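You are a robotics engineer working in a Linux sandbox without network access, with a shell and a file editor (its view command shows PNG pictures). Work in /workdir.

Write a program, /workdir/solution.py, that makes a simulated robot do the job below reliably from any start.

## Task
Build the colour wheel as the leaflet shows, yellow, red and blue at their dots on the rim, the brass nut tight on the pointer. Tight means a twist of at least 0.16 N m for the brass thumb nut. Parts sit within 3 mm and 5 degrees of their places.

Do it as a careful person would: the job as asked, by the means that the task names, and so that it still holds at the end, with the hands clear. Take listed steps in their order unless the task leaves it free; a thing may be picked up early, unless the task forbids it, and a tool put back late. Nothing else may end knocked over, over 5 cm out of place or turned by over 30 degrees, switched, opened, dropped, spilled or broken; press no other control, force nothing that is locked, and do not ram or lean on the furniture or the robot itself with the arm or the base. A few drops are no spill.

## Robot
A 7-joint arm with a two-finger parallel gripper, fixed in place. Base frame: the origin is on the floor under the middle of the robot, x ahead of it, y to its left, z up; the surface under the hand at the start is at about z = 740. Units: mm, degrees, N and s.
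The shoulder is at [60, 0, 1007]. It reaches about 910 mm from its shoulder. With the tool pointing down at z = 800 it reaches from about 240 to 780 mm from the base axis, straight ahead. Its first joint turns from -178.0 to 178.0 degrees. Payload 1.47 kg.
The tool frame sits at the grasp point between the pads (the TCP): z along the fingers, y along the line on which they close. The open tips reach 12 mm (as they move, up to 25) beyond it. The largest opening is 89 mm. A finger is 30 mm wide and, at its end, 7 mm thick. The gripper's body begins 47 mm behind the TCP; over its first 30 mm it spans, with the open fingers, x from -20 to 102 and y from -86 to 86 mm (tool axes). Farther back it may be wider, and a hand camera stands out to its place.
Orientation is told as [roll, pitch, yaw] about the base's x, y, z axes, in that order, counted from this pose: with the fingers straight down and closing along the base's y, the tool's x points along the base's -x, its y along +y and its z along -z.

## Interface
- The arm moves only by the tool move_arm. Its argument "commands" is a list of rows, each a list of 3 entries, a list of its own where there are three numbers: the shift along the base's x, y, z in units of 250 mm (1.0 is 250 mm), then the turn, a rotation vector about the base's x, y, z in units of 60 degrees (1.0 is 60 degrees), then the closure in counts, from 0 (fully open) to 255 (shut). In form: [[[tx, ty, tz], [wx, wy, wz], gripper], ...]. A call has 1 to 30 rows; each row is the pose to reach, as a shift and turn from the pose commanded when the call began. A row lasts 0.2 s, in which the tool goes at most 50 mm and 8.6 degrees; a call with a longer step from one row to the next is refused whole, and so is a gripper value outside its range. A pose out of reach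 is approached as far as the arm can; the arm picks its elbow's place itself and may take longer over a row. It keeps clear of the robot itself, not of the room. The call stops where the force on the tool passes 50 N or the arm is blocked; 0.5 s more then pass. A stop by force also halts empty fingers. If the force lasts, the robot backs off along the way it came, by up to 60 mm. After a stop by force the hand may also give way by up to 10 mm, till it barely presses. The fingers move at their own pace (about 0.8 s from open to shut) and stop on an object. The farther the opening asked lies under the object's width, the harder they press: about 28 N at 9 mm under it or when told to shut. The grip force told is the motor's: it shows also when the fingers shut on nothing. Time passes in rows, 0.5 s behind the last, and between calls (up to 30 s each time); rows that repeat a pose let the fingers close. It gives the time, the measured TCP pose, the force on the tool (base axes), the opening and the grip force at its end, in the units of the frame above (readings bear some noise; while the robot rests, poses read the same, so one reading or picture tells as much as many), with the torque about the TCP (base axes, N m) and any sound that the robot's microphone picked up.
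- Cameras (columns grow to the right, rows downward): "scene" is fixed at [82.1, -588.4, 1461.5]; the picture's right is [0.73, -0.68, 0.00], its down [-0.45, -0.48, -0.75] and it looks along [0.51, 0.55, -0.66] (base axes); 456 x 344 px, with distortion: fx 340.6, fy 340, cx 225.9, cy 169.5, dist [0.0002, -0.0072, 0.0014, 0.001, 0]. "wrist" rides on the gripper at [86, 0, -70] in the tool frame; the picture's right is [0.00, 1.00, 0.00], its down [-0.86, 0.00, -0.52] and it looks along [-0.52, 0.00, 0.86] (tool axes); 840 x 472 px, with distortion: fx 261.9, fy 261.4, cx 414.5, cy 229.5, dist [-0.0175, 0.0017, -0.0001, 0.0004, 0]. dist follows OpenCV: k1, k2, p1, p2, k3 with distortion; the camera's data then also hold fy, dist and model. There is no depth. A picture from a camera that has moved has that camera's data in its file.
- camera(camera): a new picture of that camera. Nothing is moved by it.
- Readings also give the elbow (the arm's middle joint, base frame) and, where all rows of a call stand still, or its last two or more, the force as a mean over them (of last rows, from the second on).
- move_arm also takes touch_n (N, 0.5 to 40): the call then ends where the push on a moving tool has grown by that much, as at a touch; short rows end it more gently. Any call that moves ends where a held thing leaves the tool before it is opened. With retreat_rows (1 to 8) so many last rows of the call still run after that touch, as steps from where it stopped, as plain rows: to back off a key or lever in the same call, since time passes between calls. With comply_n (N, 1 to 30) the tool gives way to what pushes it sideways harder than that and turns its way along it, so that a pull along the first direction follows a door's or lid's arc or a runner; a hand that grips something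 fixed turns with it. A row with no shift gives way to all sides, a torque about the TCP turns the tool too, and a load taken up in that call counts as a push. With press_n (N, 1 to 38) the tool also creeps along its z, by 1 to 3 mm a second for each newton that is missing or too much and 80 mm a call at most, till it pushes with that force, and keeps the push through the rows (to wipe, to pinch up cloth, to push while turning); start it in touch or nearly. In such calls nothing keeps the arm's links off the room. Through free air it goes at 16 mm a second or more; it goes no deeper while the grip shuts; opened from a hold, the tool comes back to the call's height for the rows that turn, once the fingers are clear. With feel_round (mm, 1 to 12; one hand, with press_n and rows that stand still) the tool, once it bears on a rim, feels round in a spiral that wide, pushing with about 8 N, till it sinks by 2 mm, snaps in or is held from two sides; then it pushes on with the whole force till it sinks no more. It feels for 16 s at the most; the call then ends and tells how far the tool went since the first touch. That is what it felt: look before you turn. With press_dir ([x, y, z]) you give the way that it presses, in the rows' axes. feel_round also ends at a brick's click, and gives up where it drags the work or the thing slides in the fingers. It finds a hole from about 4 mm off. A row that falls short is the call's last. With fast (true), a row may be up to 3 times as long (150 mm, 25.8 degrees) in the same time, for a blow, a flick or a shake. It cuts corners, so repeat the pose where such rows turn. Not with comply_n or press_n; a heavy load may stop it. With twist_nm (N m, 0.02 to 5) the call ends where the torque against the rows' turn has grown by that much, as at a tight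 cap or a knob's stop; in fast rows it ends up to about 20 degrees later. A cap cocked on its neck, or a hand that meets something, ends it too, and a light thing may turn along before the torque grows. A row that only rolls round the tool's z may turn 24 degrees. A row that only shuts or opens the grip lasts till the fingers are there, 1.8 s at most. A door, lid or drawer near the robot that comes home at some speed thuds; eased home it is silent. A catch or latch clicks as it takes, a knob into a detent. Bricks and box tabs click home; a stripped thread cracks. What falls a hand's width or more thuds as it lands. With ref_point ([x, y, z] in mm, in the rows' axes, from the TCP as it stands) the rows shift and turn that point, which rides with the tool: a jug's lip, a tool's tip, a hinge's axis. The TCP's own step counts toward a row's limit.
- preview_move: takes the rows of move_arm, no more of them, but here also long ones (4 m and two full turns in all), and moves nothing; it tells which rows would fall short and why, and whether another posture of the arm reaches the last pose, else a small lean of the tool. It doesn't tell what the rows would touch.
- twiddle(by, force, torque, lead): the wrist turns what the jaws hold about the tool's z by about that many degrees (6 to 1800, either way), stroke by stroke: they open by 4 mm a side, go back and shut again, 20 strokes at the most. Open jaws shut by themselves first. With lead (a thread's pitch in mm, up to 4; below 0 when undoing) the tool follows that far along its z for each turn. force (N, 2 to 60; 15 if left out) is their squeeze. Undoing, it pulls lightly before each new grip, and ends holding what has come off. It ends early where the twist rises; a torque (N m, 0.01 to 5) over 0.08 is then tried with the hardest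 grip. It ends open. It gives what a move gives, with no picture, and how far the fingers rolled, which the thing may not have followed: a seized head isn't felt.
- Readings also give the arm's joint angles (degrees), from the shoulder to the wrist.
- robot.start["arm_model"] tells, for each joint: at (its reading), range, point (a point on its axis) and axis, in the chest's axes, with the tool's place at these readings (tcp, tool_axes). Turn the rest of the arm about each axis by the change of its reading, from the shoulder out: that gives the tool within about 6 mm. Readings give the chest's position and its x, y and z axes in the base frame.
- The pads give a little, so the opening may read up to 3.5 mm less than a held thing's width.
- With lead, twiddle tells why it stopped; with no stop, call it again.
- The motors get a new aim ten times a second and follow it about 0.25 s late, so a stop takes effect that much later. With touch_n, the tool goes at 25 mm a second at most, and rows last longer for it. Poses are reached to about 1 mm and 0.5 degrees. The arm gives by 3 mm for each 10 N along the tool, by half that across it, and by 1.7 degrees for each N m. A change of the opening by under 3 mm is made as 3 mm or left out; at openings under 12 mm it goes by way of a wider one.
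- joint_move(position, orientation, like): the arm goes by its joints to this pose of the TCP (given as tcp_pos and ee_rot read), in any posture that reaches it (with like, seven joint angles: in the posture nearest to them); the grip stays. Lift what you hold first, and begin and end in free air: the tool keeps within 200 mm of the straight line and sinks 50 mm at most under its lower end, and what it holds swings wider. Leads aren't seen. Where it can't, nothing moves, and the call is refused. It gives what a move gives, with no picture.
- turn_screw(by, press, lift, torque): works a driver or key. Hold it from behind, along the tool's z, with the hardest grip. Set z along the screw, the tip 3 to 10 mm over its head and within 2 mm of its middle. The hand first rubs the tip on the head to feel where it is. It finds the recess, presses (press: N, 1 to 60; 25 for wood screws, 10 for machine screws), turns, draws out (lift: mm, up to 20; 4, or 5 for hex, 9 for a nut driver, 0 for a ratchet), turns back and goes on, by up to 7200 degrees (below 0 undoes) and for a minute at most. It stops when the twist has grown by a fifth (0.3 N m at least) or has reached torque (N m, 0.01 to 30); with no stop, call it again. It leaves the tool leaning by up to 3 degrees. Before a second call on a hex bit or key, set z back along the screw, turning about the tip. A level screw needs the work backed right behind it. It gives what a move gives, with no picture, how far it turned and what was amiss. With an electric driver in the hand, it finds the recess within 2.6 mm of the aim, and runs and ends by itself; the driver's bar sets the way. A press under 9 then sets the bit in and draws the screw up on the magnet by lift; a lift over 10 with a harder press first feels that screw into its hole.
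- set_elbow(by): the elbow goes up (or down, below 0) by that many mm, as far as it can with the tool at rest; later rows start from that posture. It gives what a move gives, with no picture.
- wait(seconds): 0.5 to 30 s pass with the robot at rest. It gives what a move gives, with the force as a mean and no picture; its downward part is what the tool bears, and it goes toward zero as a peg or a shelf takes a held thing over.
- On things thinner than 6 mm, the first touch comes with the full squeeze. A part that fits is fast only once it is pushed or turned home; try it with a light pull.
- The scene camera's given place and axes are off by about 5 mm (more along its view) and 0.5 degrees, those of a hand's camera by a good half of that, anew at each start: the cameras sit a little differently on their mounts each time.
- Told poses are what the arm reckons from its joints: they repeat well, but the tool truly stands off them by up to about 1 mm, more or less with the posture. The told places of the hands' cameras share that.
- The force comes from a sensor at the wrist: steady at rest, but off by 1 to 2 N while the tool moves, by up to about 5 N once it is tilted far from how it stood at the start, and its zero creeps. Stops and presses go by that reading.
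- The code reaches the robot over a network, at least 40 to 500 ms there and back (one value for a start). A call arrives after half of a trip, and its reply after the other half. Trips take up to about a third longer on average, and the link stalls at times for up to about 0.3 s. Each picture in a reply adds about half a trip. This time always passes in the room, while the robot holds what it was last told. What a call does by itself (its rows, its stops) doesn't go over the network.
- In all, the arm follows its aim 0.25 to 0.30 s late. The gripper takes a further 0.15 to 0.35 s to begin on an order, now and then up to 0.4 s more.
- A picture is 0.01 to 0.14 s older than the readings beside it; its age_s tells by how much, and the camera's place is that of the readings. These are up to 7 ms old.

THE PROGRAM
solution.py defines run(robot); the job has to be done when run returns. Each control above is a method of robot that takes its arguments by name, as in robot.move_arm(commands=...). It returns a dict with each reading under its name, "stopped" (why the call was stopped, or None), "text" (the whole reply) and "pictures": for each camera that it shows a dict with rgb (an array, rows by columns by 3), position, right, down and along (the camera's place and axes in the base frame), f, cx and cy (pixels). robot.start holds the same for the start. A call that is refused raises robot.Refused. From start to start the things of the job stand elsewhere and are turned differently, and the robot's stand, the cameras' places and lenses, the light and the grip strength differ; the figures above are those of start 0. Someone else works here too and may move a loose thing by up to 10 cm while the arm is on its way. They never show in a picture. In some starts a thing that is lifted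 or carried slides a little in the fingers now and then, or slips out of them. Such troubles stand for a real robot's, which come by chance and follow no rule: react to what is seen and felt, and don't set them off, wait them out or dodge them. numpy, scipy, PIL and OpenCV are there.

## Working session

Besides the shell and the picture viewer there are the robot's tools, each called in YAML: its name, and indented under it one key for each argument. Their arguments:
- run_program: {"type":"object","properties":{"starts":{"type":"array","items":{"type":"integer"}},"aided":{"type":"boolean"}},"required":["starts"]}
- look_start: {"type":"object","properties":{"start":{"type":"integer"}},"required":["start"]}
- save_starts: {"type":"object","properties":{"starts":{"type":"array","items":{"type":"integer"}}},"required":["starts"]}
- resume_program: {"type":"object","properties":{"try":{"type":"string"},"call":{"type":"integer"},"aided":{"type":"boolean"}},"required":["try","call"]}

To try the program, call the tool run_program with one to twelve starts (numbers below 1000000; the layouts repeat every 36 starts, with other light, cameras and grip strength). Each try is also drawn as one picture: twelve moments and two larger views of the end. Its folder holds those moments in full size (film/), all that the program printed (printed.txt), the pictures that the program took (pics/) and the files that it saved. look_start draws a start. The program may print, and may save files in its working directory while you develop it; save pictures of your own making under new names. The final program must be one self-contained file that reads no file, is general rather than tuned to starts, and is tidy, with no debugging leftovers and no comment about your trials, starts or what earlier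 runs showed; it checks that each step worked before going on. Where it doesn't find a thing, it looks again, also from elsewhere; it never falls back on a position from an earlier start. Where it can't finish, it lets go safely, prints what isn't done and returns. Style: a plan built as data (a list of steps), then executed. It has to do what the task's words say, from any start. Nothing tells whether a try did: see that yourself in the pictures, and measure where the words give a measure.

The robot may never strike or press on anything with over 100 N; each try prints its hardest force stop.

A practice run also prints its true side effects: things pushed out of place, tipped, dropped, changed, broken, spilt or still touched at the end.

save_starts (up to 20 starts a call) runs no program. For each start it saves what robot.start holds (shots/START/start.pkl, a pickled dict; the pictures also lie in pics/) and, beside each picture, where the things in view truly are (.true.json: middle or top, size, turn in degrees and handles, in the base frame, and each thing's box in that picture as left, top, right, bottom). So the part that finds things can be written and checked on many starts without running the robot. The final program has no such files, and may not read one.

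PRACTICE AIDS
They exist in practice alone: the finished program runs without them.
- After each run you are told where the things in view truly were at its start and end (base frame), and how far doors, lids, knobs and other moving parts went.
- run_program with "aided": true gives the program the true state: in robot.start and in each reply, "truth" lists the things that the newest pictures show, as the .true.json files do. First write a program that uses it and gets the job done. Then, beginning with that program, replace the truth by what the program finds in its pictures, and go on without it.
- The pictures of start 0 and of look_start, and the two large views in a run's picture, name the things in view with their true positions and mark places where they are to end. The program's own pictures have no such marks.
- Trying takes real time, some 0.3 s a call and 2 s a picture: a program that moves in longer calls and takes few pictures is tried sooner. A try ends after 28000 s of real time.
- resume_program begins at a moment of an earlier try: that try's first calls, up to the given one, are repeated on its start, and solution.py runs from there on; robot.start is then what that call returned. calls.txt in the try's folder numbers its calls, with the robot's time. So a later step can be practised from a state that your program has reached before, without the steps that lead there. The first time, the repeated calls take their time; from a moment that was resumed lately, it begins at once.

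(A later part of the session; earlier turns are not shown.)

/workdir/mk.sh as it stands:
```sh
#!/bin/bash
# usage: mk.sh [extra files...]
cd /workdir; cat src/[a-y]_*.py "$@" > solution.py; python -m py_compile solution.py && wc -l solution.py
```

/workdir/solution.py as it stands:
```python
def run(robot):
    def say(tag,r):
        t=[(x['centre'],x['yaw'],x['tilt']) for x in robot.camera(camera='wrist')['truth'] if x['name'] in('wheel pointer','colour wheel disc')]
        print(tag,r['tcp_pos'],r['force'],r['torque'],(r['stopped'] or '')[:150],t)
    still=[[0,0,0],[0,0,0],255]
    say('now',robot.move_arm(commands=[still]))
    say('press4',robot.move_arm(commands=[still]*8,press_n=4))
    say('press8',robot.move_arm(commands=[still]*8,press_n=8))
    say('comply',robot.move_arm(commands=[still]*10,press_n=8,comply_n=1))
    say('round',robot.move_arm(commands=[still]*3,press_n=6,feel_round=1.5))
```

```bash
cd /workdir && cat src/e_bench.py
```

```text
# ---------------------------------------------------------------- what is where

LOOSE = (8, 8, 8, 5, 5, 15)     # how far a loose part is expected from a guess


class Bench:
    """The poses of the board, the disc and the parts, kept up to date from pictures."""

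    def __init__(self):
        self.board, self.disc = Board(), Disc()
        self.board_pose = self.disc_pose = None
        parts = [Segment(name) for name in PAINTS] + [Sleeve(), Pointer(), Nut()]
        self.parts = {part.name: part for part in parts}
        self.cradles = np.empty((0, 3))

    def seat_of(self, part):
        return self.disc_pose @ part.seat

    def cover(self, view, extra=()):
        """A mask of the seated parts and of some more (part, pose)."""
        things = [(part, part.pose) for part in self.parts.values() if part.seated] + list(extra)
        return view.stencil([piece for part, pose in things
                             for piece in part.silhouette(view, pose)], 1)

    def move_disc(self, pose):
        for part in self.parts.values():
            if part.seated:
                part.pose = pose @ inverse(self.disc_pose) @ part.pose
        self.disc_pose = pose

    def track_disc(self, view, extra=()):
        """Fits the disc anew near its last place. Returns whether it is there."""
        for stages in (FROM_NEARBY, FROM_AFAR):
            fit = fit_pose(self.disc, [view], self.disc_pose, (5, 5, 0.3, 0.15, 0.15, 2), stages,
                           blind=self.cover(view, extra))
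            if fit.quality > 0.6:
                self.move_disc(fit.pose)
                return True
        return False

    def find_disc(self, view):
        """Looks for the disc all over a view. Returns whether it is there."""
        if self.disc_pose is not None and self.track_disc(view):
            return True
        guess = self.disc.sighting(view, Chart((600, 0, TABLE_HEIGHT + 32), (400, 650), 3))
        if guess is None:
            return False
        fit = fit_pose(self.disc, [view], guess, (5, 5, 3, 0.3, 0.3, 3))
        if fit.quality > 0.5:
            self.move_disc(fit.pose)
        return fit.quality > 0.5

    def calibrate(self, views):
        """Fits the disc, and the error of the camera's mount, which it returns."""
        def place(x, view):
            error = view.camera @ inverse(nudged(np.eye(4), x[6:])) @ inverse(view.camera)
            return error @ nudged(self.disc_pose, x[:6])

        spread = (10, 10, 10, 0.3, 0.3, 3) + (3, 3, 3, 0.4, 0.4, 0.4)
        x, quality = fit_model(self.disc, views, place, spread, FROM_AFAR + FROM_NEARBY)
        if quality < 0.75:
            raise Setback("the pictures of the disc do not agree")
        mount = nudged(np.eye(4), x[6:])
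        for view in views:
            view.camera = view.camera @ mount
        self.disc_pose = nudged(self.disc_pose, x[:6])
        level = shift(*self.disc_pose[:3, 3]) @ turn(Z * heading(self.disc_pose[:3, 0]))
        self.board_pose = fit_pose(self.board, views, level @ Board.UNDER_DISC,
                                   (10, 10, 0.01, 0.001, 0.001, 2)).pose
        return mount

    def bedded(self, part, views, fit):
        """The fit made anew with a round part flat on the ground, if it is nearly so."""
        tilt = angle_between(fit.pose[:3, 2], Z)
        pitch = 90 * round(tilt / 90)
        level = turn(Z * heading(fit.pose[:3, 2 if pitch == 90 else 0])) @ turn(Y * pitch)
        gap = self.heights(fit.pose[None, :3, 3])[0] + apply(level, part.cloud)[:, 2].min()
        if abs(tilt - pitch) > 15 or abs(gap) > 6:
            return Fit(fit.pose, fit.quality - 0.1)
        return fit_pose(part, views, shift(*fit.pose[:3, 3] - Z * gap) @ level,
                        (5, 5, 0.01, 0.01, 0.01, 10), FROM_NEARBY)

    def right_way_up(self, segment, views, fit):
        """The fit of a segment made anew, knob up or knob down as the views show it."""
        over = shift(z=-segment.THICKNESS) @ turn(X * 180)
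        up = fit.pose if fit.pose[2, 2] > 0 else fit.pose @ over
        contrasts = [segment.knob_contrast(view, up) for view in views]
        knob_up = np.nanmax(contrasts + [0]) > 0.12
        if knob_up == (fit.pose[2, 2] > 0):
            return fit
        return fit_pose(segment, views, fit.pose @ over, LOOSE, FROM_NEARBY)

    def best_fit(self, part, views, guesses):
        """The best of the fits from several guesses that leave the part on the bench."""
        best = best_of([])
        for guess in guesses:
            fit = fit_pose(part, views, guess, LOOSE)
            if part.can_lie:
                fit = self.bedded(part, views, fit)
            elif isinstance(part, Segment) and fit.quality > 0.3:
                fit = self.right_way_up(part, views, fit)
            if -12 < self.heights(apply(fit.pose, part.cloud)).min() < 80:
                best = best_of([best, fit])
            if best.quality > 0.88:
                break
        return best

    def search(self, part, views, chart):
        """Looks for a part all over a chart. Returns whether it is there."""
        places = sorted((place for view in views for place in part.sightings(view, chart)),
                        key=lambda place: -place[0])
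        for place in [place for score, place in places[:5] if score > 0.3]:
            fit = self.best_fit(part, views, [place @ rest for rest in part.rests])
            if fit.quality > 0.62:
                # The pointer's shadow makes it seem nearer: only views far apart tell its height.
                part.pose, part.views = fit.pose, views if isinstance(part, Pointer) else ()
                return True
        return False

    def track(self, part, view):
        """Fits a part anew near its last place. Returns whether it is still there."""
        part.views = [*part.views, view]
        level = shift(*part.pose[:3, 3]) @ turn(Z * heading(part.pose[:3, 0]))
        guesses = [part.pose] + [level @ rest for rest in part.rests if part.can_lie]
        fit = self.best_fit(part, part.views, guesses)
        if fit.quality < 0.5 or fit_pose(part, [view], fit.pose, [1] * 6, FROM_NEARBY).quality < 0.35:
            return False
        part.pose = min((fit.pose @ symmetry for symmetry in part.symmetries),
                        key=lambda pose: rows_needed(pose, part.pose))
        return True

    def measure_seated(self, part, view):
        """The fit of a part that is taken to be at its seat, in the frame of that seat."""
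        above = [other for other in self.parts.values()
                 if other.seated and other.seat[2, 3] > part.seat[2, 3] + 1]
        blind = view.stencil([piece for other in above
                              for piece in other.silhouette(view, other.pose)], 2)
        seat, was_seated = self.seat_of(part), part.seated
        part.seated = True
        lean = 0.1 if part.can_lie else 2
        guesses = [seat] + [seat @ shift(z=height) @ turn(Z * angle) for angle in (-15, 0, 15)
                            for height in (0, part.thread) if part.thread]
        fit = best_of(fit_pose(part, [view], guess, (part.play, part.play, 3, lean, lean, 10),
                               stages, blind=blind)
                      for guess in guesses for stages in (FROM_AFAR, FROM_NEARBY))
        part.seated = was_seated
        return Fit(inverse(seat) @ fit.pose, fit.quality)

    def check_seat(self, part, view):
        """Whether a view shows the part at its seat. What is screwed fast counts as seated anyway."""
        offset, quality = self.measure_seated(part, view)
        rise = (apply(offset, part.cloud) - part.cloud)[:, 2]
        angle = heading(offset[:3, 0])
        seen = (quality > 0.5 and -3.5 < rise.min() and rise.max() < 3.5 + part.thread
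                and length(offset[:2, 3]) < 2.5 and (part.can_lie or abs(angle) < 3.5 + part.fast))
        if seen:
            height = np.clip(offset[2, 3], 0, part.thread)
            part.pose = self.seat_of(part) @ shift(z=height) @ turn(Z * angle)
        part.seated = seen or part.fast
        return seen

    def obstacles(self, without=None):
        """Points on all that the hand must not meet, bar the level ground."""
        clouds = [apply(part.pose, part.cloud) for part in self.parts.values()
                  if part.pose is not None and part is not without]
        if without is not self.parts["pointer"]:
            clouds.append(self.cradles)
        return np.concatenate(clouds + [apply(self.disc_pose, self.disc.cloud),
                                        apply(self.board_pose, self.board.outline),
                                        apply(self.board_pose, self.board.surroundings)])

    def heights(self, points):
        """How far points are above the board or the table."""
        local = apply(inverse(self.board_pose), points)
        return local[:, 2] + Board.THICKNESS * np.any(abs(local[:, :2]) > Board.HALF_SIZE, 1)

    def free_spots(self, part):
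        """Level places with room for a part, the nearest first."""
        spots = np.array([(x, y, -Board.THICKNESS * (x < -Board.HALF_SIZE[0]))
                          for x in (-290, -245, -70, -10, 50) for y in range(-360, 361, 45)])
        spots = apply(self.board_pose, spots)
        others = self.obstacles(part)[:, :2]
        spots = [spot for spot in spots
                 if length(others - spot[:2]).min() > max(part.radius + 15, 50)
                 and 290 < length((spot - SHOULDER)[:2]) < 600]
        return sorted(spots, key=lambda spot: length(spot - part.pose[:3, 3]))


# ---------------------------------------------------------------- choosing grasps and ways

Transfer = namedtuple("Transfer", "pose grasp goal final")      # final: the goal is the seat

APPROACH_GAP, RELEASE_GAP = 19, 12      # how much wider than a part the fingers open
LOOK, HOVER, RETREAT = 110, 32, 70      # how far the tool stands back from a grasp


class Planner:
    """Chooses grasps and ways that are in reach and clear of the bench."""

    def __init__(self, bench):
        self.bench = bench
        self.failed = []        # poses of the tool that led to a setback

    def clearance(self, tool, boxes, obstacles):
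        local = apply(inverse(tool), obstacles)
        return distance_to(boxes, local[length(local + 100 * Z) < 260])

    def strain(self, tool, opening, obstacles, back):
        """The cost of going to a pose from so far back along the tool; infinite if it can't be."""
        tilt = angle_between(tool[:3, 2], -Z)
        if tilt > 66 or abs(tool[2, 1]) > 0.55:
            return np.inf
        poses = [tool, tool @ shift(z=-back)]
        joints = [posture(pose) for pose in poses]
        if None in joints:
            return np.inf
        boxes = finger_boxes(opening) + BODY_BOXES
        extremes = apply(tool, np.concatenate([corners(box) for box in boxes]))
        room = min(self.clearance(pose, boxes, obstacles) for pose in poses)
        if room < 1.5 or self.bench.heights(extremes).min() < 0:
            return np.inf
        roll, stretch = abs(joints[0][6]), 90 - min(joints[0][3], joints[1][3])
        return (0.02 * tilt + 0.4 * max(7 - room, 0) + 0.002 * roll + 0.03 * max(roll - 125, 0)
                + 0.05 * max(stretch - 25, 0)
                + 3 * sum(rows_needed(tool, pose) < 3.5 for pose in self.failed))

    def cheapest(self, part, tool, goals, most_lean, poses):
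        """The best (pose, grasp, goal) that takes a part from one of its poses to one of the goals."""
        obstacles, spin_now = self.bench.obstacles(part), to_polar(tool)[5]
        options = [(0.08 * lean + (abs(spin) in part.poor_spins)
                    + 0.004 * abs(to_polar(pose @ grasp)[5] - spin_now), pose, grasp)
                   for lean, spin, grasp in part.grasps if lean <= most_lean for pose in poses]
        best, least = None, np.inf
        for cost, pose, grasp in sorted(options, key=lambda option: option[0]):
            if cost < least:
                cost += self.strain(pose @ grasp, part.width + APPROACH_GAP, obstacles, LOOK)
            for goal in goals if cost < least else ():
                total = cost + 0.003 * abs(to_polar(pose @ grasp)[5] - to_polar(goal @ grasp)[5])
                if total < least:
                    total += self.strain(goal @ grasp, part.width + RELEASE_GAP, obstacles, RETREAT)
                if total < least:
                    best, least = (pose, grasp, goal), total
        return best

    def resting_places(self, part):
        """Batches of poses in which a part can be put down, the most useful first."""
        rests = [(np.eye(4), 0)] + [(turn(Y * 90), 0)] * part.can_lie
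        if part.upside_down:
            # Swung past the upright and let go, it topples on to its foot.
            lying = turn(-Z * heading(part.pose[:3, 1])) @ frame(part.pose[:3, :3])
            rests = [(turn(Y * angle) @ lying, 58) for angle in (115, -115)] + [(lying, 0)]
        for rest, least_height in rests:
            lift = shift(z=max(-apply(rest, part.cloud)[:, 2].min(), least_height))
            for spot in self.bench.free_spots(part)[:18:3]:
                yield [shift(*spot) @ lift @ turn(Z * angle) @ rest for angle in range(0, 360, 30)]

    def can_turn_over(self, segment, pose):
        """Whether the hand could lean far over a segment that lay knob down at this pose."""
        obstacles = self.bench.obstacles(segment)
        return any(self.strain(pose @ grasp, segment.width + APPROACH_GAP, obstacles, LOOK) < 4.5
                   for lean, _, grasp in segment.grasps if lean == 60)

    def transfer(self, part, tool):
        """How to take a part to its seat, or else to a place from which that is easier."""
        poses = [part.pose @ symmetry for symmetry in part.symmetries]
        seats = [self.bench.seat_of(part) @ symmetry for symmetry in part.symmetries]
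        choice = self.cheapest(part, tool, seats, part.most_lean, poses)
        if choice:
            return Transfer(*choice, True)
        for goals in self.resting_places(part):
            if part.upside_down:
                goals = [goal for goal in goals
                         if goal[2, 2] > 0.2 or goal[2, 2] < -0.5 and self.can_turn_over(part, goal)]
            choice = goals and self.cheapest(part, tool, goals, 180, poses)
            if choice:
                return Transfer(*choice, False)
        raise Setback(f"there is no room to take hold of the {part.name}")

    def parking(self, part, grip):
        """Where to put down a part that is held at grip in the tool frame."""
        obstacles = self.bench.obstacles(part)
        for goals in self.resting_places(part):
            costs = [self.strain(goal @ inverse(grip), part.width + RELEASE_GAP, obstacles, RETREAT)
                     for goal in goals]
            if min(costs) < np.inf:
                return goals[np.argmin(costs)]
        raise Setback(f"there is no room to put down the {part.name}")

    def way(self, start, goal, opening, part=None, grip=None):
        """The poses of a move that keeps low but clear, with a part held at grip in the tool frame."""
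        step = difference(goal, start)
        if length(step[:2]) < 12 and length(step[3:]) < 20:
            return line(start, goal)
        boxes = finger_boxes(opening) + BODY_BOXES
        extremes = np.concatenate([corners(box) for box in boxes])
        if part:
            load = apply(grip, part.cloud)
            extremes = np.r_[extremes, load]
            boxes.append(np.c_[load.min(0), load.max(0)])
        obstacles = self.bench.obstacles(part)
        first, last = to_polar(start), to_polar(goal)

        def at(share, height, bow):
            """The pose at a share of the way, with all that moves at least so high over the board."""
            values = first + (last - first) * share
            values[1] -= bow * max(values[1] - 430, 0) * np.sin(np.pi * share)
            lowest = apply(from_polar(*values), extremes)[:, 2].min() - self.bench.board_pose[2, 3]
            values[2] += max(height - lowest, 0)
            poses = (from_polar(*values - inwards * np.eye(6)[1]) for inwards in range(0, 41, 4))
            return next((pose for pose in poses if posture(pose)), from_polar(*values))

        def rows(shape):
            probes = [at(share, *shape) for share in np.linspace(0, 1, 13)]
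            return 12 * max(map(rows_needed, probes, probes[1:]))

        best, most_room = None, -np.inf
        for shape in ((52, 0), (52, 0.7), (88, 0), (88, 0.7), (125, 0), (125, 1)):
            probes = [at(share, *shape) for share in np.linspace(0, 1, int(2 * rows(shape)) + 2)]
            room = (min(7, *(self.clearance(pose, boxes, obstacles) for pose in probes))
                    - sum(posture(pose) is None for pose in probes) / len(probes))
            if room > most_room:
                best, most_room = shape, room
            if room == 7:
                break
        return (line(start, at(0, *best)) + [at(share, *best) for share in eased(rows(best))]
                + line(at(1, *best), goal))
```

```bash
cd /workdir && cat src/f_job.py src/g_plan.py dev_trace.py dev_tail.py
```

```text
# ---------------------------------------------------------------- the job

TORQUE, PITCH = 0.24, 1.25      # N m with which the nut is tightened, and mm to a turn
# Where to try again, in mm from the aim, when a part lands on a rim.
PECKS = np.r_[np.zeros((2, 3)), ring(0.8, 0, 6), arc(1.7, range(30, 390, 45))]


def overhead(x, y):
    """The tool pose from which the camera looks nearly straight down on a place from high up."""
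    tool = turn(-Y * 25) @ turn(Z * 180) @ DOWN
    return shift(*(np.array([x, y, TABLE_HEIGHT + 410]) - (tool @ CAMERA)[:3, 3])) @ tool


def facing(target, spin):
    """The most upright tool pose from which the camera sees a place clear of the fingers."""
    tools = [from_polar(heading(target - SHOULDER), 0, 0, 0, -lean, spin)
             for lean in range(0, 60, 10)]
    tools = [shift(*(target - apply(tool, (40, 0, 190)))) @ tool for tool in tools]
    return next((tool for tool in tools if posture(tool)), tools[-1])


class Job:
    """The steps of the plan. Each one raises Setback unless it is seen to have worked."""

    def __init__(self, robot):
        self.arm, self.bench = Arm(robot), Bench()
        self.planner = Planner(self.bench)
        self.held = self.grip = None        # the part in the hand and its pose in the tool frame
        self.oriented = False

    def travel(self, goal):
        self.arm.move(self.planner.way(self.arm.pose, goal, self.arm.opening, self.held, self.grip))

    def back_off(self, distance):
        self.arm.move(line(self.arm.pose, self.arm.pose @ shift(z=-distance)))

    def view_from(self, pose):
        self.travel(pose)
        self.arm.raise_elbow()
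        return self.arm.look()

    # ---- looking

    def get_bearings(self):
        """Finds the disc, measures the camera's mount on it and then finds the parts."""
        arm, bench = self.arm, self.bench
        arm.mount, bench.disc_pose = np.eye(4), None
        arm.grip(0)
        for x, y in ((520, 0), (520, 250), (520, -250), (430, 0)):
            arm.swing_to(overhead(x, y))
            arm.move([overhead(x, y)])
            views = [arm.look()]
            if bench.find_disc(views[0]):
                break
        else:
            raise Setback("the disc is not in sight")
        x, y, _ = centre = bench.disc_pose[:3, 3]
        bench.board_pose = bench.disc_pose @ Board.UNDER_DISC
        for pose in (overhead(x - 80, y + 260), overhead(x - 80, y - 260),
                     facing(centre, 100), facing(centre, -100)):
            self.travel(pose)
            views.append(arm.look())
        arm.mount = bench.calibrate(views)
        self.find_parts(views[:3])
        pointer = bench.parts["pointer"].pose
        if pointer is not None:
            bench.cradles = apply(pointer, corners(((-44, -36, 36, 44), (-14, 0, 14), (-8, 0))))
        self.oriented = True

    def find_parts(self, views):
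        charts = [Chart(apply(self.bench.board_pose, (-90, 0, 6)), (320, 640), 2),
                  Chart(apply(self.bench.disc_pose, (0, 0, 12)), (170, 170), 1.5)]
        choices = [views] + [[view] for view in views]
        for part in self.bench.parts.values():
            if not part.seated and not any(self.bench.search(part, some, chart)
                                           for some in choices for chart in charts):
                part.pose = None

    def survey(self, variant):
        """Finds the disc and the loose parts again, from a different side with each variant."""
        self.arm.grip(0)
        x, y, _ = self.bench.board_pose[:3, 3] + arc(60 * (variant > 0), [130 * variant])[0]
        offsets = (260, 0, -260) if self.arm.pose[1, 3] > y else (-260, 0, 260)
        views = [self.view_from(overhead(x - 110, y + offset)) for offset in offsets]
        if not any(self.bench.find_disc(views[k]) for k in (1, 0, 2)):
            raise Setback("the disc is not in sight")
        self.find_parts(views)

    def track_disc(self, view, extra=()):
        if not self.bench.track_disc(view, extra):
            raise Setback("the disc is no longer where it was seen")

    def confirm_seated(self, part):
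        view = self.arm.look()
        self.track_disc(view, [(part, self.bench.seat_of(part))])
        if not self.bench.check_seat(part, view):
            raise Setback(f"the {part.name} is not down on its seat")

    def astray(self, parts):
        """Those of the parts that are not seen at their seats from any of three sides."""
        for spin in (0, 100, -100):
            if parts:
                view = self.view_from(facing(self.bench.disc_pose[:3, 3], spin))
                self.track_disc(view)
                parts = [part for part in parts if not self.bench.check_seat(part, view)]
        return parts

    # ---- handling

    def approach(self, part):
        """Brings the open fingers just short of a part, measuring it on the way."""
        arm = self.arm

        def track(view):
            if not self.bench.track(part, view):
                raise Setback(f"the {part.name} is no longer where it was seen")

        if part.pose is None:
            raise Setback(f"the {part.name} is not in sight")
        if part.can_lie or part.upside_down:
            track(self.view_from(facing(part.pose[:3, 3], 0)))
        for distance in (LOOK, HOVER, HOVER, HOVER, HOVER):
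            transfer = self.planner.transfer(part, arm.pose)
            part.pose, tool = transfer.pose, transfer.pose @ transfer.grasp
            if abs(arm.opening - part.width - APPROACH_GAP) > 3:
                arm.grip(part.width + APPROACH_GAP)
            self.travel(tool @ shift(z=-distance))
            if distance == LOOK:
                arm.raise_elbow()
            track(arm.look())
            step = difference(part.pose @ transfer.grasp, tool)
            if distance == HOVER and length(step[:3]) < 6 and length(step[3:]) < 8:
                return transfer._replace(pose=part.pose)
        raise Setback(f"the {part.name} does not keep its place")

    def reach_round(self, part, tool):
        """Feels the last of the way to a pose that has a part between the fingers."""
        self.arm.move(line(self.arm.pose, tool @ shift(z=-22)))
        self.arm.feel(tool, 3)
        if length(difference(tool, self.arm.pose)[:3]) > 3:
            raise Setback(f"the fingers met something beside the {part.name}")

    def take(self, part, transfer):
        arm, tool = self.arm, transfer.pose @ transfer.grasp
        self.planner.failed.append(tool)
        self.reach_round(part, tool)
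        arm.grip(0)
        if not self.holds(part):
            raise Setback(f"the fingers missed the {part.name}")
        x, _, z = apply(inverse(arm.pose), tool[:3, 3])
        self.held, self.grip = part, shift(x, 0, z) @ inverse(transfer.grasp)
        self.planner.failed.pop()

    def holds(self, part):
        return abs(self.arm.opening - part.width) < (9 if part.upside_down else 2.8)

    def check_hold(self):
        if not self.holds(self.held):
            raise Setback(f"the {self.held.name} has slipped out of the fingers")

    def release(self):
        part, self.held = self.held, None
        self.arm.grip(part.width + RELEASE_GAP * (2.5 if part.upside_down else 1))
        part.pose, part.views = self.arm.pose @ self.grip, ()
        self.back_off(RETREAT)

    def put_down(self, goal):
        """Sets the held part on the table or the board."""
        tool = goal @ inverse(self.grip)
        self.travel(shift(z=20) @ tool)
        self.check_hold()
        self.arm.feel(shift(z=-3) @ tool, 1.5, 3)
        self.release()

    def sight(self, sure_of_depth):
        """Measures the held part and the disc in one picture.

        A round part shows too little to tell a slide along the fingers from one across them, so
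        only the one that is not known is measured.
        """
        self.check_hold()
        part, view = self.held, self.arm.look()
        if not part.can_lie:
            spread = (3, 0.3, 0.3 if sure_of_depth else 3, 0.3, 6, 10)
        else:
            spread = (3, 0.3, 0.05, 0.1, 0.3, 4) if sure_of_depth else (0.05, 0.3, 3, 0.1, 0.3, 4)
        starts = [(0, FROM_AFAR), (0, FROM_NEARBY)]
        starts += [(slide, FROM_NEARBY) for slide in (3, 6, 9) if not sure_of_depth]
        fit = best_of(fit_pose(part, [view], view.tool @ shift(z=slide) @ self.grip, spread, stages,
                               view.tool[:3, :3]) for slide, stages in starts)
        if fit.quality < (0.25 if part.can_lie else 0.45):
            raise Setback(f"the {part.name} has shifted in the fingers")
        self.grip = inverse(view.tool) @ fit.pose
        self.track_disc(view, [(part, fit.pose)])

    def insert(self, part, goal):
        """Lowers the held part into its pocket or on to the post."""
        arm, place = self.arm, inverse(self.bench.disc_pose) @ goal

        def tool_at(height, offset=(0, 0, 0)):
            return (self.bench.disc_pose @ shift(*offset) @ place @ shift(z=height)
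                    @ inverse(self.grip))

        def height():
            return (inverse(self.bench.disc_pose @ place) @ arm.pose @ self.grip)[2, 3]

        for _ in range(3):
            self.travel(tool_at(part.entry + 12))
            self.sight(False)
            step = difference(tool_at(part.entry + 12), arm.pose)
            if length(step[:3]) < 4 and length(step[3:]) < 4:
                break
        if self.planner.strain(tool_at(0), part.width + RELEASE_GAP,
                               self.bench.obstacles(part), RETREAT) == np.inf:
            raise Setback(f"the {part.name} sits too much askew in the fingers")
        for number, offset in enumerate(PECKS):
            arm.settle(tool_at(part.entry + 3, offset))
            arm.feel(tool_at(max(part.entry - 9, -1.5), offset), 1, 3)
            self.check_hold()
            if height() < part.entry - 4:
                break
            if number == 0:
                self.grip = shift(z=height() - part.entry) @ self.grip
                arm.move(line(arm.pose, shift(z=5) @ arm.pose))
                self.sight(True)
        else:
            raise Setback(f"the {part.name} does not go in")
        if height() > part.thread + 2:
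            arm.feel(shift(z=part.thread - height() - 2) @ arm.pose, 2.5, 5)
        for force in (4, 8):
            if height() > part.thread + 3:
                arm.press(force)
        if height() > part.thread + 4:
            raise Setback(f"the {part.name} sticks on its way down")

    def let_go(self):
        """Frees the hand: what it holds is put down where there is room."""
        arm, part = self.arm, self.held
        arm.follow([arm.pose])
        if part and arm.opening > 5:
            self.put_down(self.planner.parking(part, self.grip))
        elif arm.pose[2, 3] < TABLE_HEIGHT + 150:
            self.held = None
            arm.grip(min(arm.opening + RELEASE_GAP, 45))
            self.back_off(RETREAT)
        self.held = None

    def recover(self, variant, name):
        """Frees the hand and takes stock; the part named may have got to its seat after all."""
        self.let_go()
        self.survey(variant)
        part = self.bench.parts.get(name)
        if part and (part.pose is None or length((part.pose - self.bench.seat_of(part))[:2, 3]) < 25):
            self.astray([part])

    # ---- the steps

    def install(self, name):
        """Takes a part to its seat, by way of a better place if it lies awkwardly."""
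        part = self.bench.parts[name]
        for _ in range(5):
            transfer = self.approach(part)
            self.take(part, transfer)
            if transfer.final:
                break
            self.put_down(transfer.goal)
            self.survey(0)
        else:
            raise Setback(f"the {name} does not come to lie well")
        self.planner.failed.append(transfer.goal @ transfer.grasp)
        self.insert(part, transfer.goal)
        self.release()
        self.confirm_seated(part)
        self.planner.failed.clear()

    def tighten(self, name):
        """Screws the nut down on to the pointer until the twist at the wrist reaches TORQUE."""
        arm, nut = self.arm, self.bench.parts[name]

        def grasp():
            return min((nut.pose @ symmetry @ nut.grasps[0][2] for symmetry in nut.symmetries),
                       key=lambda tool: abs(to_polar(tool)[5]))

        arm.grip(nut.width + RELEASE_GAP)
        self.travel(grasp() @ shift(z=-HOVER))
        self.confirm_seated(nut)
        self.reach_round(nut, grasp())
        stop = next(filter(None, (arm.twist(TORQUE, PITCH) for _ in range(6))), "it turns freely")
        nut.fast = self.bench.parts["pointer"].fast = arm.opening > nut.width - 5
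        self.back_off(RETREAT)
        self.confirm_seated(nut)
        if "torque asked" not in stop or (nut.pose - self.bench.seat_of(nut))[2, 3] > 2.5:
            raise Setback(f"the nut is not tight: {stop}")

    def inspect(self, *names):
        """Checks the parts once more, which leaves the hand well above the wheel."""
        self.arm.grip(0)
        for part in self.astray([self.bench.parts[name] for name in names]):
            raise Setback(f"the {part.name} is not in its place")


# ---------------------------------------------------------------- the plan

Step = namedtuple("Step", "title action parts")

SEGMENTS = tuple(f"{size} {colour}" for size in ("large", "pale")
                 for colour in ("blue", "red", "yellow", "green", "purple", "orange"))
PLAN = [
    Step("find the disc and the parts", Job.get_bearings, ()),
    *(Step(f"set in the {name} segment", Job.install, (name,)) for name in SEGMENTS),
    Step("check the segments", Job.inspect, SEGMENTS),
    *(Step(f"put the {name} on the post", Job.install, (name,))
      for name in ("sleeve", "pointer", "nut")),
    Step("tighten the nut", Job.tighten, ("nut",)),
    Step("check the finished wheel", Job.inspect, SEGMENTS + ("pointer", "nut")),
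]
ATTEMPTS = 10       # for each step


def run(robot):
    job, finished, setbacks, upset = Job(robot), set(), Counter(), None

    def is_done(step):
        if step.action is Job.install:
            return job.bench.parts[step.parts[0]].seated
        return step in finished

    while pending := [step for step in PLAN if not is_done(step)]:
        step = upset or pending[0]
        if setbacks[step] == ATTEMPTS:
            with suppress(Setback, robot.Refused):
                job.let_go()
            print("Not done:", "; ".join(step.title for step in pending))
            return
        try:
            if upset and job.oriented:
                job.recover(setbacks[step] - 1, step.parts[0])
            else:
                step.action(job, *step.parts)
                finished.add(step)
            upset = None
        except (Setback, robot.Refused) as trouble:
            print(f"Trying to {step.title}: {trouble}")
            setbacks[step] += 1
            upset = step
    print("The colour wheel is built and the nut is tight.")


# ======== development tracing
np.set_printoptions(precision=2,suppress=True,linewidth=200)
_tf=open('trace.txt','w')
def T(*a): print(*a,file=_tf,flush=True)
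def _pv(p): return None if p is None else np.r_[p[:3,3],heading(p[:3,0]),angle_between(p[:3,2],Z)]
def _wrap(cls,name,fn):
    old=getattr(cls,name)
    def new(self,*a,**k):
        r=old(self,*a,**k);fn(self,r,*a,**k);return r
    setattr(cls,name,new)
_wrap(Bench,'best_fit',lambda s,r,part,views,g:T('   fit',part.name,len(views),_pv(r.pose),round(r.quality,2)))
_wrap(Bench,'track_disc',lambda s,r,*a:T('   disc',r,_pv(s.disc_pose)))
_wrap(Bench,'calibrate',lambda s,r,*a:T('calib',difference(r,np.eye(4)),_pv(s.disc_pose),_pv(s.board_pose)))
_wrap(Bench,'measure_seated',lambda s,r,part,v:T('  seated?',part.name,difference(r.pose,np.eye(4)),round(r.quality,2),'rise',abs((apply(r.pose,part.cloud)-part.cloud)[:,2]).max().round(1)))
_wrap(Planner,'transfer',lambda s,r,part,t:T('  plan',part.name,r.final,'lean',round(angle_between(r.grasp[:3,2],-Z)),'spin',round(heading(-r.grasp[:3,0])),to_polar(r.pose@r.grasp).round(),to_polar(r.goal@r.grasp).round()))
_bo=best_of
def best_of(fits):
    global _last
    _last=_bo(fits);return _last
_sg=Job.sight
def _s1(self,sure):
    g=self.grip
    try: _sg(self,sure)
    finally: T('   grip',self.held.name,difference(self.grip,g),round(_last.quality,2),'at',_pv(self.arm.pose@self.grip))
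_last=Fit(None,0)
Job.sight=_s1
_wrap(Arm,'twist',lambda s,r,*a:T('  twist',s._reply['text'][s._reply['text'].find('fingers rolled'):].replace('\n','; '),s.pose[:3,3]))
_wrap(Arm,'look',lambda s,r:T('   look',getattr(s.robot,'n',0)))
_wrap(Arm,'feel',lambda s,r,goal,*a:T('  feel',r,'off',-difference(goal,s.pose)[:3],'F',s._reply['force'],'call',getattr(s.robot,'n',0)))
_wrap(Arm,'settle',lambda s,r,goal:T('  settle',-difference(goal,s.pose)))
_wrap(Arm,'read',lambda s,r,*a:setattr(s,'_reply',r))
_wrap(Arm,'swing_to',lambda s,r,*a:T('  swing',s.joints))
_wrap(Job,'take',lambda s,r,*a:T('  took',s.arm.opening,s.arm.joints,'t',s.arm._reply['t']))
_si=Setback.__init__
Setback.__init__=lambda s,m:(_si(s,m),T('SETBACK',m))[0]
_cases=[]
def _note(kind,job,part):
    import pickle
    b=job.bench
    _cases.append(dict(kind=kind,call=job.arm.robot.n+1,name=part.name,grip=job.grip,mount=job.arm.mount,white=job.arm.white,disc=b.disc_pose,board=b.board_pose,parts={n:(p.pose,p.seated) for n,p in b.parts.items()}))
    pickle.dump(_cases,open(globals().get('_casefile','cases.pkl'),'wb'))
_sight=Job.sight
def _s2(self,sure): _note('sure' if sure else 'sight',self,self.held);return _sight(self,sure)
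Job.sight=_s2
_cs=Job.confirm_seated
def _c2(self,part): _note('seat',self,part);return _cs(self,part)
Job.confirm_seated=_c2


# ======== development harness (not part of the final program)
import pickle as _pickle, time as _time, traceback as _tb
class _Rec:
    def __init__(s, robot):
        s._r = robot; s.start = robot.start; s.Refused = robot.Refused; s.n = 0
        s._f = open('log.pkl', 'wb'); s._log('start', {}, robot.start)
    def _log(s, name, kw, r):
        if isinstance(r, dict):
            r = dict(r); r['pictures'] = {k: dict(v, rgb=cv2.imencode('.png', v['rgb'])[1]) for k, v in (r.get('pictures') or {}).items()}
        _pickle.dump((name, kw, r), s._f); s._f.flush()
    def __getattr__(s, name):
        def call(**kw):
            s.n += 1
            try: r = getattr(s._r, name)(**kw)
            except s.Refused as e:
                s._log(name, kw, 'REFUSED ' + str(e)); raise
            s._log(name, kw, r); return r
        return call
_run = run
def run(robot):
    _run(_Rec(robot))
```

```bash
cd /workdir && ./mk.sh dev_trace.py dev_tail.py && python -m pyflakes solution.py 2>/dev/null | head; awk 'length>100 {print FILENAME": "FNR": "length}' src/*.py
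```

```text
1620 solution.py
src/a_geometry.py: 137: 101
src/c_shapes.py: 70: 101
src/c_shapes.py: 233: 101
src/c_shapes.py: 248: 103
src/e_bench.py: 128: 102
src/e_bench.py: 152: 102
src/e_bench.py: 230: 103
src/e_bench.py: 275: 101
src/e_bench.py: 292: 103
src/e_bench.py: 306: 102
src/f_job.py: 255: 102
```

run_program:
  starts: [0,3,7,8,9,10]
  aided: true

```text
start 0: the program ran to its end; ended at 1233 s after 524 calls; force stops 0; side effects: none; picture: runs/016_start0/film.png
truly, at the start (base frame, mm): large yellow segment middle [763.0, 402.0, 762.0], turned 14.0 degrees; pale yellow segment middle [441.0, -162.0, 753.0], turned 23.0 degrees; large orange segment middle [338.0, -234.0, 753.0], turned -149.0 degrees; pale orange segment middle [681.0, 330.0, 762.0], turned 0.0 degrees; large red segment middle [509.0, 432.0, 762.0], turned 113.0 degrees; pale red segment middle [742.0, -147.0, 762.0], turned 9.0 degrees; large purple segment middle [743.0, -363.0, 760.0], turned 139.0 degrees; pale purple segment middle [368.0, 167.0, 753.0], turned 167.0 degrees; large blue segment middle [562.0, -274.0, 762.0], turned -9.0 degrees; pale blue segment middle [599.0, 313.0, 762.0], turned 0.0 degrees; large green segment middle [484.0, 539.0, 760.0], turned 104.0 degrees; pale green segment middle [543.0, -145.0, 762.0], turned -57.0 degrees; pointer sleeve middle [372.0, -5.0, 754.0], turned 133.0 degrees; wheel pointer middle [657.0, -83.0, 761.0], turned 0.0 degrees; brass thumb nut middle [424.0, 84.0, 750.0], turned 71.0 degrees; colour wheel disc middle [625.0, 90.0, 786.0], turned -90.0 degrees
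truly, at the end (base frame, mm): large yellow segment middle [718.0, 90.0, 778.0], turned 0.0 degrees; pale yellow segment middle [673.0, 91.0, 778.0], turned 0.0 degrees; large orange segment middle [673.0, 9.0, 778.0], turned -60.0 degrees; pale orange segment middle [648.0, 49.0, 778.0], turned -59.0 degrees; large red segment middle [577.0, 8.0, 778.0], turned -120.0 degrees; pale red segment middle [601.0, 48.0, 778.0], turned -120.0 degrees; large purple segment middle [531.0, 89.0, 778.0], turned -180.0 degrees; pale purple segment middle [577.0, 89.0, 778.0], turned 180.0 degrees; large blue segment middle [577.0, 171.0, 778.0], turned 120.0 degrees; pale blue segment middle [600.0, 131.0, 778.0], turned 120.0 degrees; large green segment middle [671.0, 172.0, 778.0], turned 60.0 degrees; pale green segment middle [649.0, 131.0, 778.0], turned 59.0 degrees; pointer sleeve middle [625.0, 90.0, 786.0], turned 141.0 degrees; wheel pointer middle [625.0, 90.0, 805.0], turned 90.0 degrees; brass thumb nut middle [625.0, 90.0, 819.0], turned 44.0 degrees; colour wheel disc middle [625.0, 90.0, 786.0], turned -90.0 degrees
Trying to set in the large blue segment: the large blue is no longer where it was seen
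Trying to set in the large yellow segment: there is no room to take hold of the large yellow
Trying to set in the large yellow segment: there is no room to take hold of the large yellow
Trying to set in the large yellow segment: there is no room to take hold of the large yellow
Trying to set in the large yellow segment: there is no room to take hold of the large yellow
Trying to set in the large yellow segment: there is no room to take hold of the large yellow
Trying to set in the large yellow segment: there is no room to take hold of the large yellow
Trying to set in the large yellow segment: a move ended early: stopped in row 20: the held thing left the tool; the commanded pose is now the measured one
Trying to set in the pale blue segment: a move ended early: stopped in row 21: the held thing left the tool; the commanded pose is now the measured one
The colour wheel is built and the nut is tight.

start 3: the program ran to its end; ended at 958 s after 405 calls; force stops 0; side effects: none; picture: runs/016_start3/film.png
truly, at the start (base frame, mm): large yellow segment middle [701.0, 413.0, 762.0], turned 129.0 degrees; pale yellow segment middle [551.0, -255.0, 762.0], turned 0.0 degrees; large orange segment middle [396.0, -374.0, 759.0], turned -84.0 degrees; pale orange segment middle [736.0, 261.0, 762.0], turned 118.0 degrees; large red segment middle [558.0, 355.0, 762.0], turned 0.0 degrees; pale red segment middle [725.0, -332.0, 762.0], turned -87.0 degrees; large purple segment middle [674.0, -264.0, 762.0], turned 90.0 degrees; pale purple segment middle [358.0, 334.0, 753.0], turned -14.0 degrees; large blue segment middle [448.0, -261.0, 762.0], turned -97.0 degrees; pale blue segment middle [372.0, 80.0, 753.0], turned 13.0 degrees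; large green segment middle [272.0, 201.0, 753.0], turned 70.0 degrees; pale green segment middle [324.0, -29.0, 753.0], turned -82.0 degrees; pointer sleeve middle [275.0, 69.0, 754.0], turned -152.0 degrees; wheel pointer middle [607.0, -183.0, 761.0], turned 0.0 degrees; brass thumb nut middle [408.0, -200.0, 752.0], turned 116.0 degrees; colour wheel disc middle [575.0, -10.0, 786.0], turned -90.0 degrees
truly, at the end (base frame, mm): large yellow segment middle [668.0, -9.0, 778.0], turned 0.0 degrees; pale yellow segment middle [623.0, -10.0, 778.0], turned 0.0 degrees; large orange segment middle [622.0, -91.0, 778.0], turned -60.0 degrees; pale orange segment middle [599.0, -51.0, 778.0], turned -60.0 degrees; large red segment middle [528.0, -90.0, 778.0], turned -120.0 degrees; pale red segment middle [551.0, -51.0, 778.0], turned -120.0 degrees; large purple segment middle [481.0, -9.0, 778.0], turned -180.0 degrees; pale purple segment middle [527.0, -10.0, 778.0], turned -179.0 degrees; large blue segment middle [528.0, 71.0, 778.0], turned 120.0 degrees; pale blue segment middle [551.0, 32.0, 778.0], turned 120.0 degrees; large green segment middle [621.0, 72.0, 778.0], turned 60.0 degrees; pale green segment middle [599.0, 32.0, 778.0], turned 60.0 degrees; pointer sleeve middle [575.0, -9.0, 786.0], turned -159.0 degrees; wheel pointer middle [575.0, -10.0, 805.0], turned 90.0 degrees; brass thumb nut middle [575.0, -10.0, 819.0], turned -136.0 degrees; colour wheel disc middle [575.0, -10.0, 786.0], turned -90.0 degrees
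Trying to set in the large orange segment: the large orange is no longer where it was seen
The colour wheel is built and the nut is tight.

start 7: the program ran to its end; ended at 781 s after 338 calls; force stops 0; side effects: none; picture: runs/016_start7/film.png
truly, at the start (base frame, mm): large yellow segment middle [642.0, 428.0, 762.0], turned 175.0 degrees; pale yellow segment middle [289.0, -196.0, 753.0], turned -119.0 degrees; large orange segment middle [418.0, -324.0, 760.0], turned 95.0 degrees; pale orange segment middle [681.0, 282.0, 762.0], turned -163.0 degrees; large red segment middle [530.0, 408.0, 762.0], turned -179.0 degrees; pale red segment middle [730.0, -244.0, 762.0], turned 177.0 degrees; large purple segment middle [650.0, -384.0, 762.0], turned -8.0 degrees; pale purple segment middle [333.0, 221.0, 753.0], turned 9.0 degrees; large blue segment middle [545.0, -354.0, 762.0], turned 178.0 degrees; pale blue segment middle [554.0, 238.0, 762.0], turned -155.0 degrees; large green segment middle [389.0, 411.0, 758.0], turned 83.0 degrees; pale green segment middle [471.0, -205.0, 762.0], turned 0.0 degrees; pointer sleeve middle [376.0, 38.0, 754.0], turned 33.0 degrees; wheel pointer middle [607.0, -133.0, 761.0], turned 0.0 degrees; brass thumb nut middle [396.0, -131.0, 750.0], turned 172.0 degrees
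truly, at the end (base frame, mm): large yellow segment middle [668.0, 41.0, 778.0], turned 0.0 degrees; pale yellow segment middle [622.0, 41.0, 778.0], turned 0.0 degrees; large orange segment middle [621.0, -40.0, 778.0], turned -60.0 degrees; pale orange segment middle [598.0, -1.0, 778.0], turned -60.0 degrees; large red segment middle [528.0, -41.0, 778.0], turned -120.0 degrees; pale red segment middle [550.0, -1.0, 778.0], turned -121.0 degrees; large purple segment middle [481.0, 39.0, 778.0], turned 180.0 degrees; pale purple segment middle [526.0, 40.0, 778.0], turned -180.0 degrees; large blue segment middle [528.0, 122.0, 778.0], turned 120.0 degrees; pale blue segment middle [550.0, 82.0, 778.0], turned 120.0 degrees; large green segment middle [622.0, 122.0, 778.0], turned 60.0 degrees; pale green segment middle [598.0, 82.0, 778.0], turned 60.0 degrees; pointer sleeve middle [575.0, 40.0, 786.0], turned 22.0 degrees; wheel pointer middle [574.0, 41.0, 805.0], turned 90.0 degrees; brass thumb nut middle [574.0, 40.0, 819.0], turned 178.0 degrees; colour wheel disc middle [574.0, 40.0, 786.0], turned -90.0 degrees
Trying to set in the pale yellow segment: the pale yellow is no longer where it was seen
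The colour wheel is built and the nut is tight.

start 8: the program ran to its end; ended at 756 s after 336 calls; force stops 0; side effects: none; picture: runs/016_start8/film.png
truly, at the start (base frame, mm): large yellow segment middle [713.0, 370.0, 762.0], turned -51.0 degrees; pale yellow segment middle [261.0, -249.0, 753.0], turned -119.0 degrees; large orange segment middle [447.0, -449.0, 762.0], turned 126.0 degrees; pale orange segment middle [722.0, 255.0, 762.0], turned 150.0 degrees; large red segment middle [539.0, 335.0, 762.0], turned -38.0 degrees; pale red segment middle [688.0, -256.0, 762.0], turned 171.0 degrees; large purple segment middle [729.0, -364.0, 762.0], turned 129.0 degrees; pale purple segment middle [384.0, 112.0, 753.0], turned 92.0 degrees; large blue segment middle [558.0, -375.0, 762.0], turned 0.0 degrees; pale blue segment middle [351.0, 318.0, 753.0], turned -176.0 degrees; large green segment middle [429.0, 201.0, 761.0], turned 70.0 degrees; pale green segment middle [346.0, 19.0, 753.0], turned 97.0 degrees; pointer sleeve middle [539.0, 237.0, 763.0], turned -47.0 degrees; wheel pointer middle [607.0, -183.0, 761.0], turned 0.0 degrees; brass thumb nut middle [367.0, -79.0, 750.0], turned -95.0 degrees; colour wheel disc middle [575.0, -10.0, 786.0], turned -90.0 degrees
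truly, at the end (base frame, mm): large yellow segment middle [669.0, -9.0, 778.0], turned 0.0 degrees; pale yellow segment middle [622.0, -10.0, 778.0], turned 0.0 degrees; large orange segment middle [621.0, -91.0, 778.0], turned -60.0 degrees; pale orange segment middle [598.0, -50.0, 778.0], turned -61.0 degrees; large red segment middle [528.0, -91.0, 778.0], turned -120.0 degrees; pale red segment middle [550.0, -52.0, 778.0], turned -120.0 degrees; large purple segment middle [480.0, -9.0, 778.0], turned 180.0 degrees; pale purple segment middle [527.0, -10.0, 778.0], turned -180.0 degrees; large blue segment middle [528.0, 71.0, 778.0], turned 120.0 degrees; pale blue segment middle [550.0, 32.0, 778.0], turned 120.0 degrees; large green segment middle [621.0, 72.0, 778.0], turned 59.0 degrees; pale green segment middle [599.0, 33.0, 778.0], turned 60.0 degrees; pointer sleeve middle [575.0, -9.0, 786.0], turned -85.0 degrees; wheel pointer middle [575.0, -9.0, 805.0], turned 90.0 degrees; brass thumb nut middle [575.0, -9.0, 819.0], turned -90.0 degrees; colour wheel disc middle [575.0, -9.0, 786.0], turned -90.0 degrees
The colour wheel is built and the nut is tight.

start 9: the program ran to its end; ended at 1076 s after 535 calls; force stops 0; side effects: none; picture: runs/016_start9/film.png
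truly, at the start (base frame, mm): large yellow segment middle [663.0, 424.0, 762.0], turned 77.0 degrees; pale yellow segment middle [551.0, -255.0, 762.0], turned 0.0 degrees; large orange segment middle [415.0, -405.0, 760.0], turned -103.0 degrees; pale orange segment middle [710.0, 275.0, 762.0], turned -42.0 degrees; large red segment middle [558.0, 355.0, 762.0], turned 0.0 degrees; pale red segment middle [631.0, -255.0, 762.0], turned 0.0 degrees; large purple segment middle [673.0, -380.0, 762.0], turned 167.0 degrees; pale purple segment middle [369.0, 14.0, 753.0], turned 125.0 degrees; large blue segment middle [558.0, -375.0, 762.0], turned 0.0 degrees; pale blue segment middle [555.0, 196.0, 762.0], turned 64.0 degrees; large green segment middle [480.0, 335.0, 762.0], turned -4.0 degrees; pale green segment middle [474.0, -284.0, 762.0], turned 56.0 degrees; pointer sleeve middle [382.0, 183.0, 754.0], turned 74.0 degrees; wheel pointer middle [607.0, -183.0, 761.0], turned 0.0 degrees; brass thumb nut middle [440.0, -193.0, 759.0], turned 104.0 degrees
truly, at the end (base frame, mm): large yellow segment middle [667.0, -10.0, 778.0], turned 0.0 degrees; pale yellow segment middle [621.0, -10.0, 778.0], turned 0.0 degrees; large orange segment middle [621.0, -91.0, 778.0], turned -60.0 degrees; pale orange segment middle [597.0, -51.0, 778.0], turned -60.0 degrees; large red segment middle [527.0, -91.0, 778.0], turned -120.0 degrees; pale red segment middle [550.0, -51.0, 778.0], turned -120.0 degrees; large purple segment middle [480.0, -10.0, 778.0], turned -180.0 degrees; pale purple segment middle [527.0, -10.0, 778.0], turned -180.0 degrees; large blue segment middle [527.0, 71.0, 778.0], turned 120.0 degrees; pale blue segment middle [550.0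, 31.0, 778.0], turned 120.0 degrees; large green segment middle [621.0, 71.0, 778.0], turned 60.0 degrees; pale green segment middle [597.0, 31.0, 778.0], turned 59.0 degrees; pointer sleeve middle [574.0, -10.0, 786.0], turned -9.0 degrees; wheel pointer middle [574.0, -10.0, 805.0], turned 90.0 degrees; brass thumb nut middle [573.0, -10.0, 819.0], turned 89.0 degrees; colour wheel disc middle [573.0, -10.0, 786.0], turned -90.0 degrees
Trying to set in the large red segment: a move ended early: stopped in row 5: the held thing left the tool; the commanded pose is now the measured one
Trying to set in the pale yellow segment: the pale yellow is no longer where it was seen
Trying to put the sleeve on the post: the sleeve does not keep its place
Trying to put the sleeve on the post: the sleeve sticks on its way down
Trying to put the sleeve on the post: the sleeve sticks on its way down
Trying to put the pointer on the post: a move ended early: stopped in row 5: the held thing left the tool; the commanded pose is now the measured one
Trying to put the pointer on the post: a move ended early: stopped in row 17: the held thing left the tool; the commanded pose is now the measured one
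The colour wheel is built and the nut is tight.

start 10: the program ran to its end; ended at 712 s after 325 calls; force stops 0; side effects: none; picture: runs/016_start10/film.png
truly, at the start (base frame, mm): large yellow segment middle [703.0, 352.0, 762.0], turned 14.0 degrees; pale yellow segment middle [551.0, -255.0, 762.0], turned 0.0 degrees; large orange segment middle [287.0, -328.0, 753.0], turned -86.0 degrees; pale orange segment middle [702.0, 229.0, 762.0], turned -152.0 degrees; large red segment middle [558.0, 355.0, 762.0], turned 0.0 degrees; pale red segment middle [631.0, -255.0, 762.0], turned 0.0 degrees; large purple segment middle [691.0, -405.0, 762.0], turned 80.0 degrees; pale purple segment middle [289.0, 114.0, 753.0], turned 86.0 degrees; large blue segment middle [536.0, -426.0, 762.0], turned 149.0 degrees; pale blue segment middle [546.0, 186.0, 762.0], turned 6.0 degrees; large green segment middle [378.0, 367.0, 753.0], turned 161.0 degrees; pale green segment middle [411.0, -271.0, 757.0], turned 48.0 degrees; pointer sleeve middle [367.0, 0.0, 754.0], turned 25.0 degrees; wheel pointer middle [607.0, -183.0, 761.0], turned 0.0 degrees; brass thumb nut middle [327.0, -126.0, 750.0], turned 87.0 degrees; colour wheel disc middle [575.0, -10.0, 786.0], turned -90.0 degrees
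truly, at the end (base frame, mm): large yellow segment middle [669.0, -11.0, 778.0], turned 0.0 degrees; pale yellow segment middle [622.0, -11.0, 778.0], turned -1.0 degrees; large orange segment middle [621.0, -92.0, 778.0], turned -60.0 degrees; pale orange segment middle [598.0, -53.0, 778.0], turned -60.0 degrees; large red segment middle [528.0, -92.0, 778.0], turned -120.0 degrees; pale red segment middle [550.0, -52.0, 778.0], turned -119.0 degrees; large purple segment middle [480.0, -10.0, 778.0], turned -180.0 degrees; pale purple segment middle [527.0, -11.0, 778.0], turned 179.0 degrees; large blue segment middle [527.0, 70.0, 778.0], turned 120.0 degrees; pale blue segment middle [550.0, 30.0, 778.0], turned 120.0 degrees; large green segment middle [621.0, 71.0, 778.0], turned 60.0 degrees; pale green segment middle [598.0, 31.0, 778.0], turned 60.0 degrees; pointer sleeve middle [574.0, -11.0, 786.0], turned 22.0 degrees; wheel pointer middle [574.0, -10.0, 805.0], turned 90.0 degrees; brass thumb nut middle [574.0, -11.0, 819.0], turned 97.0 degrees; colour wheel disc middle [574.0, -11.0, 786.0], turned -90.0 degrees
The colour wheel is built and the nut is tight.
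```

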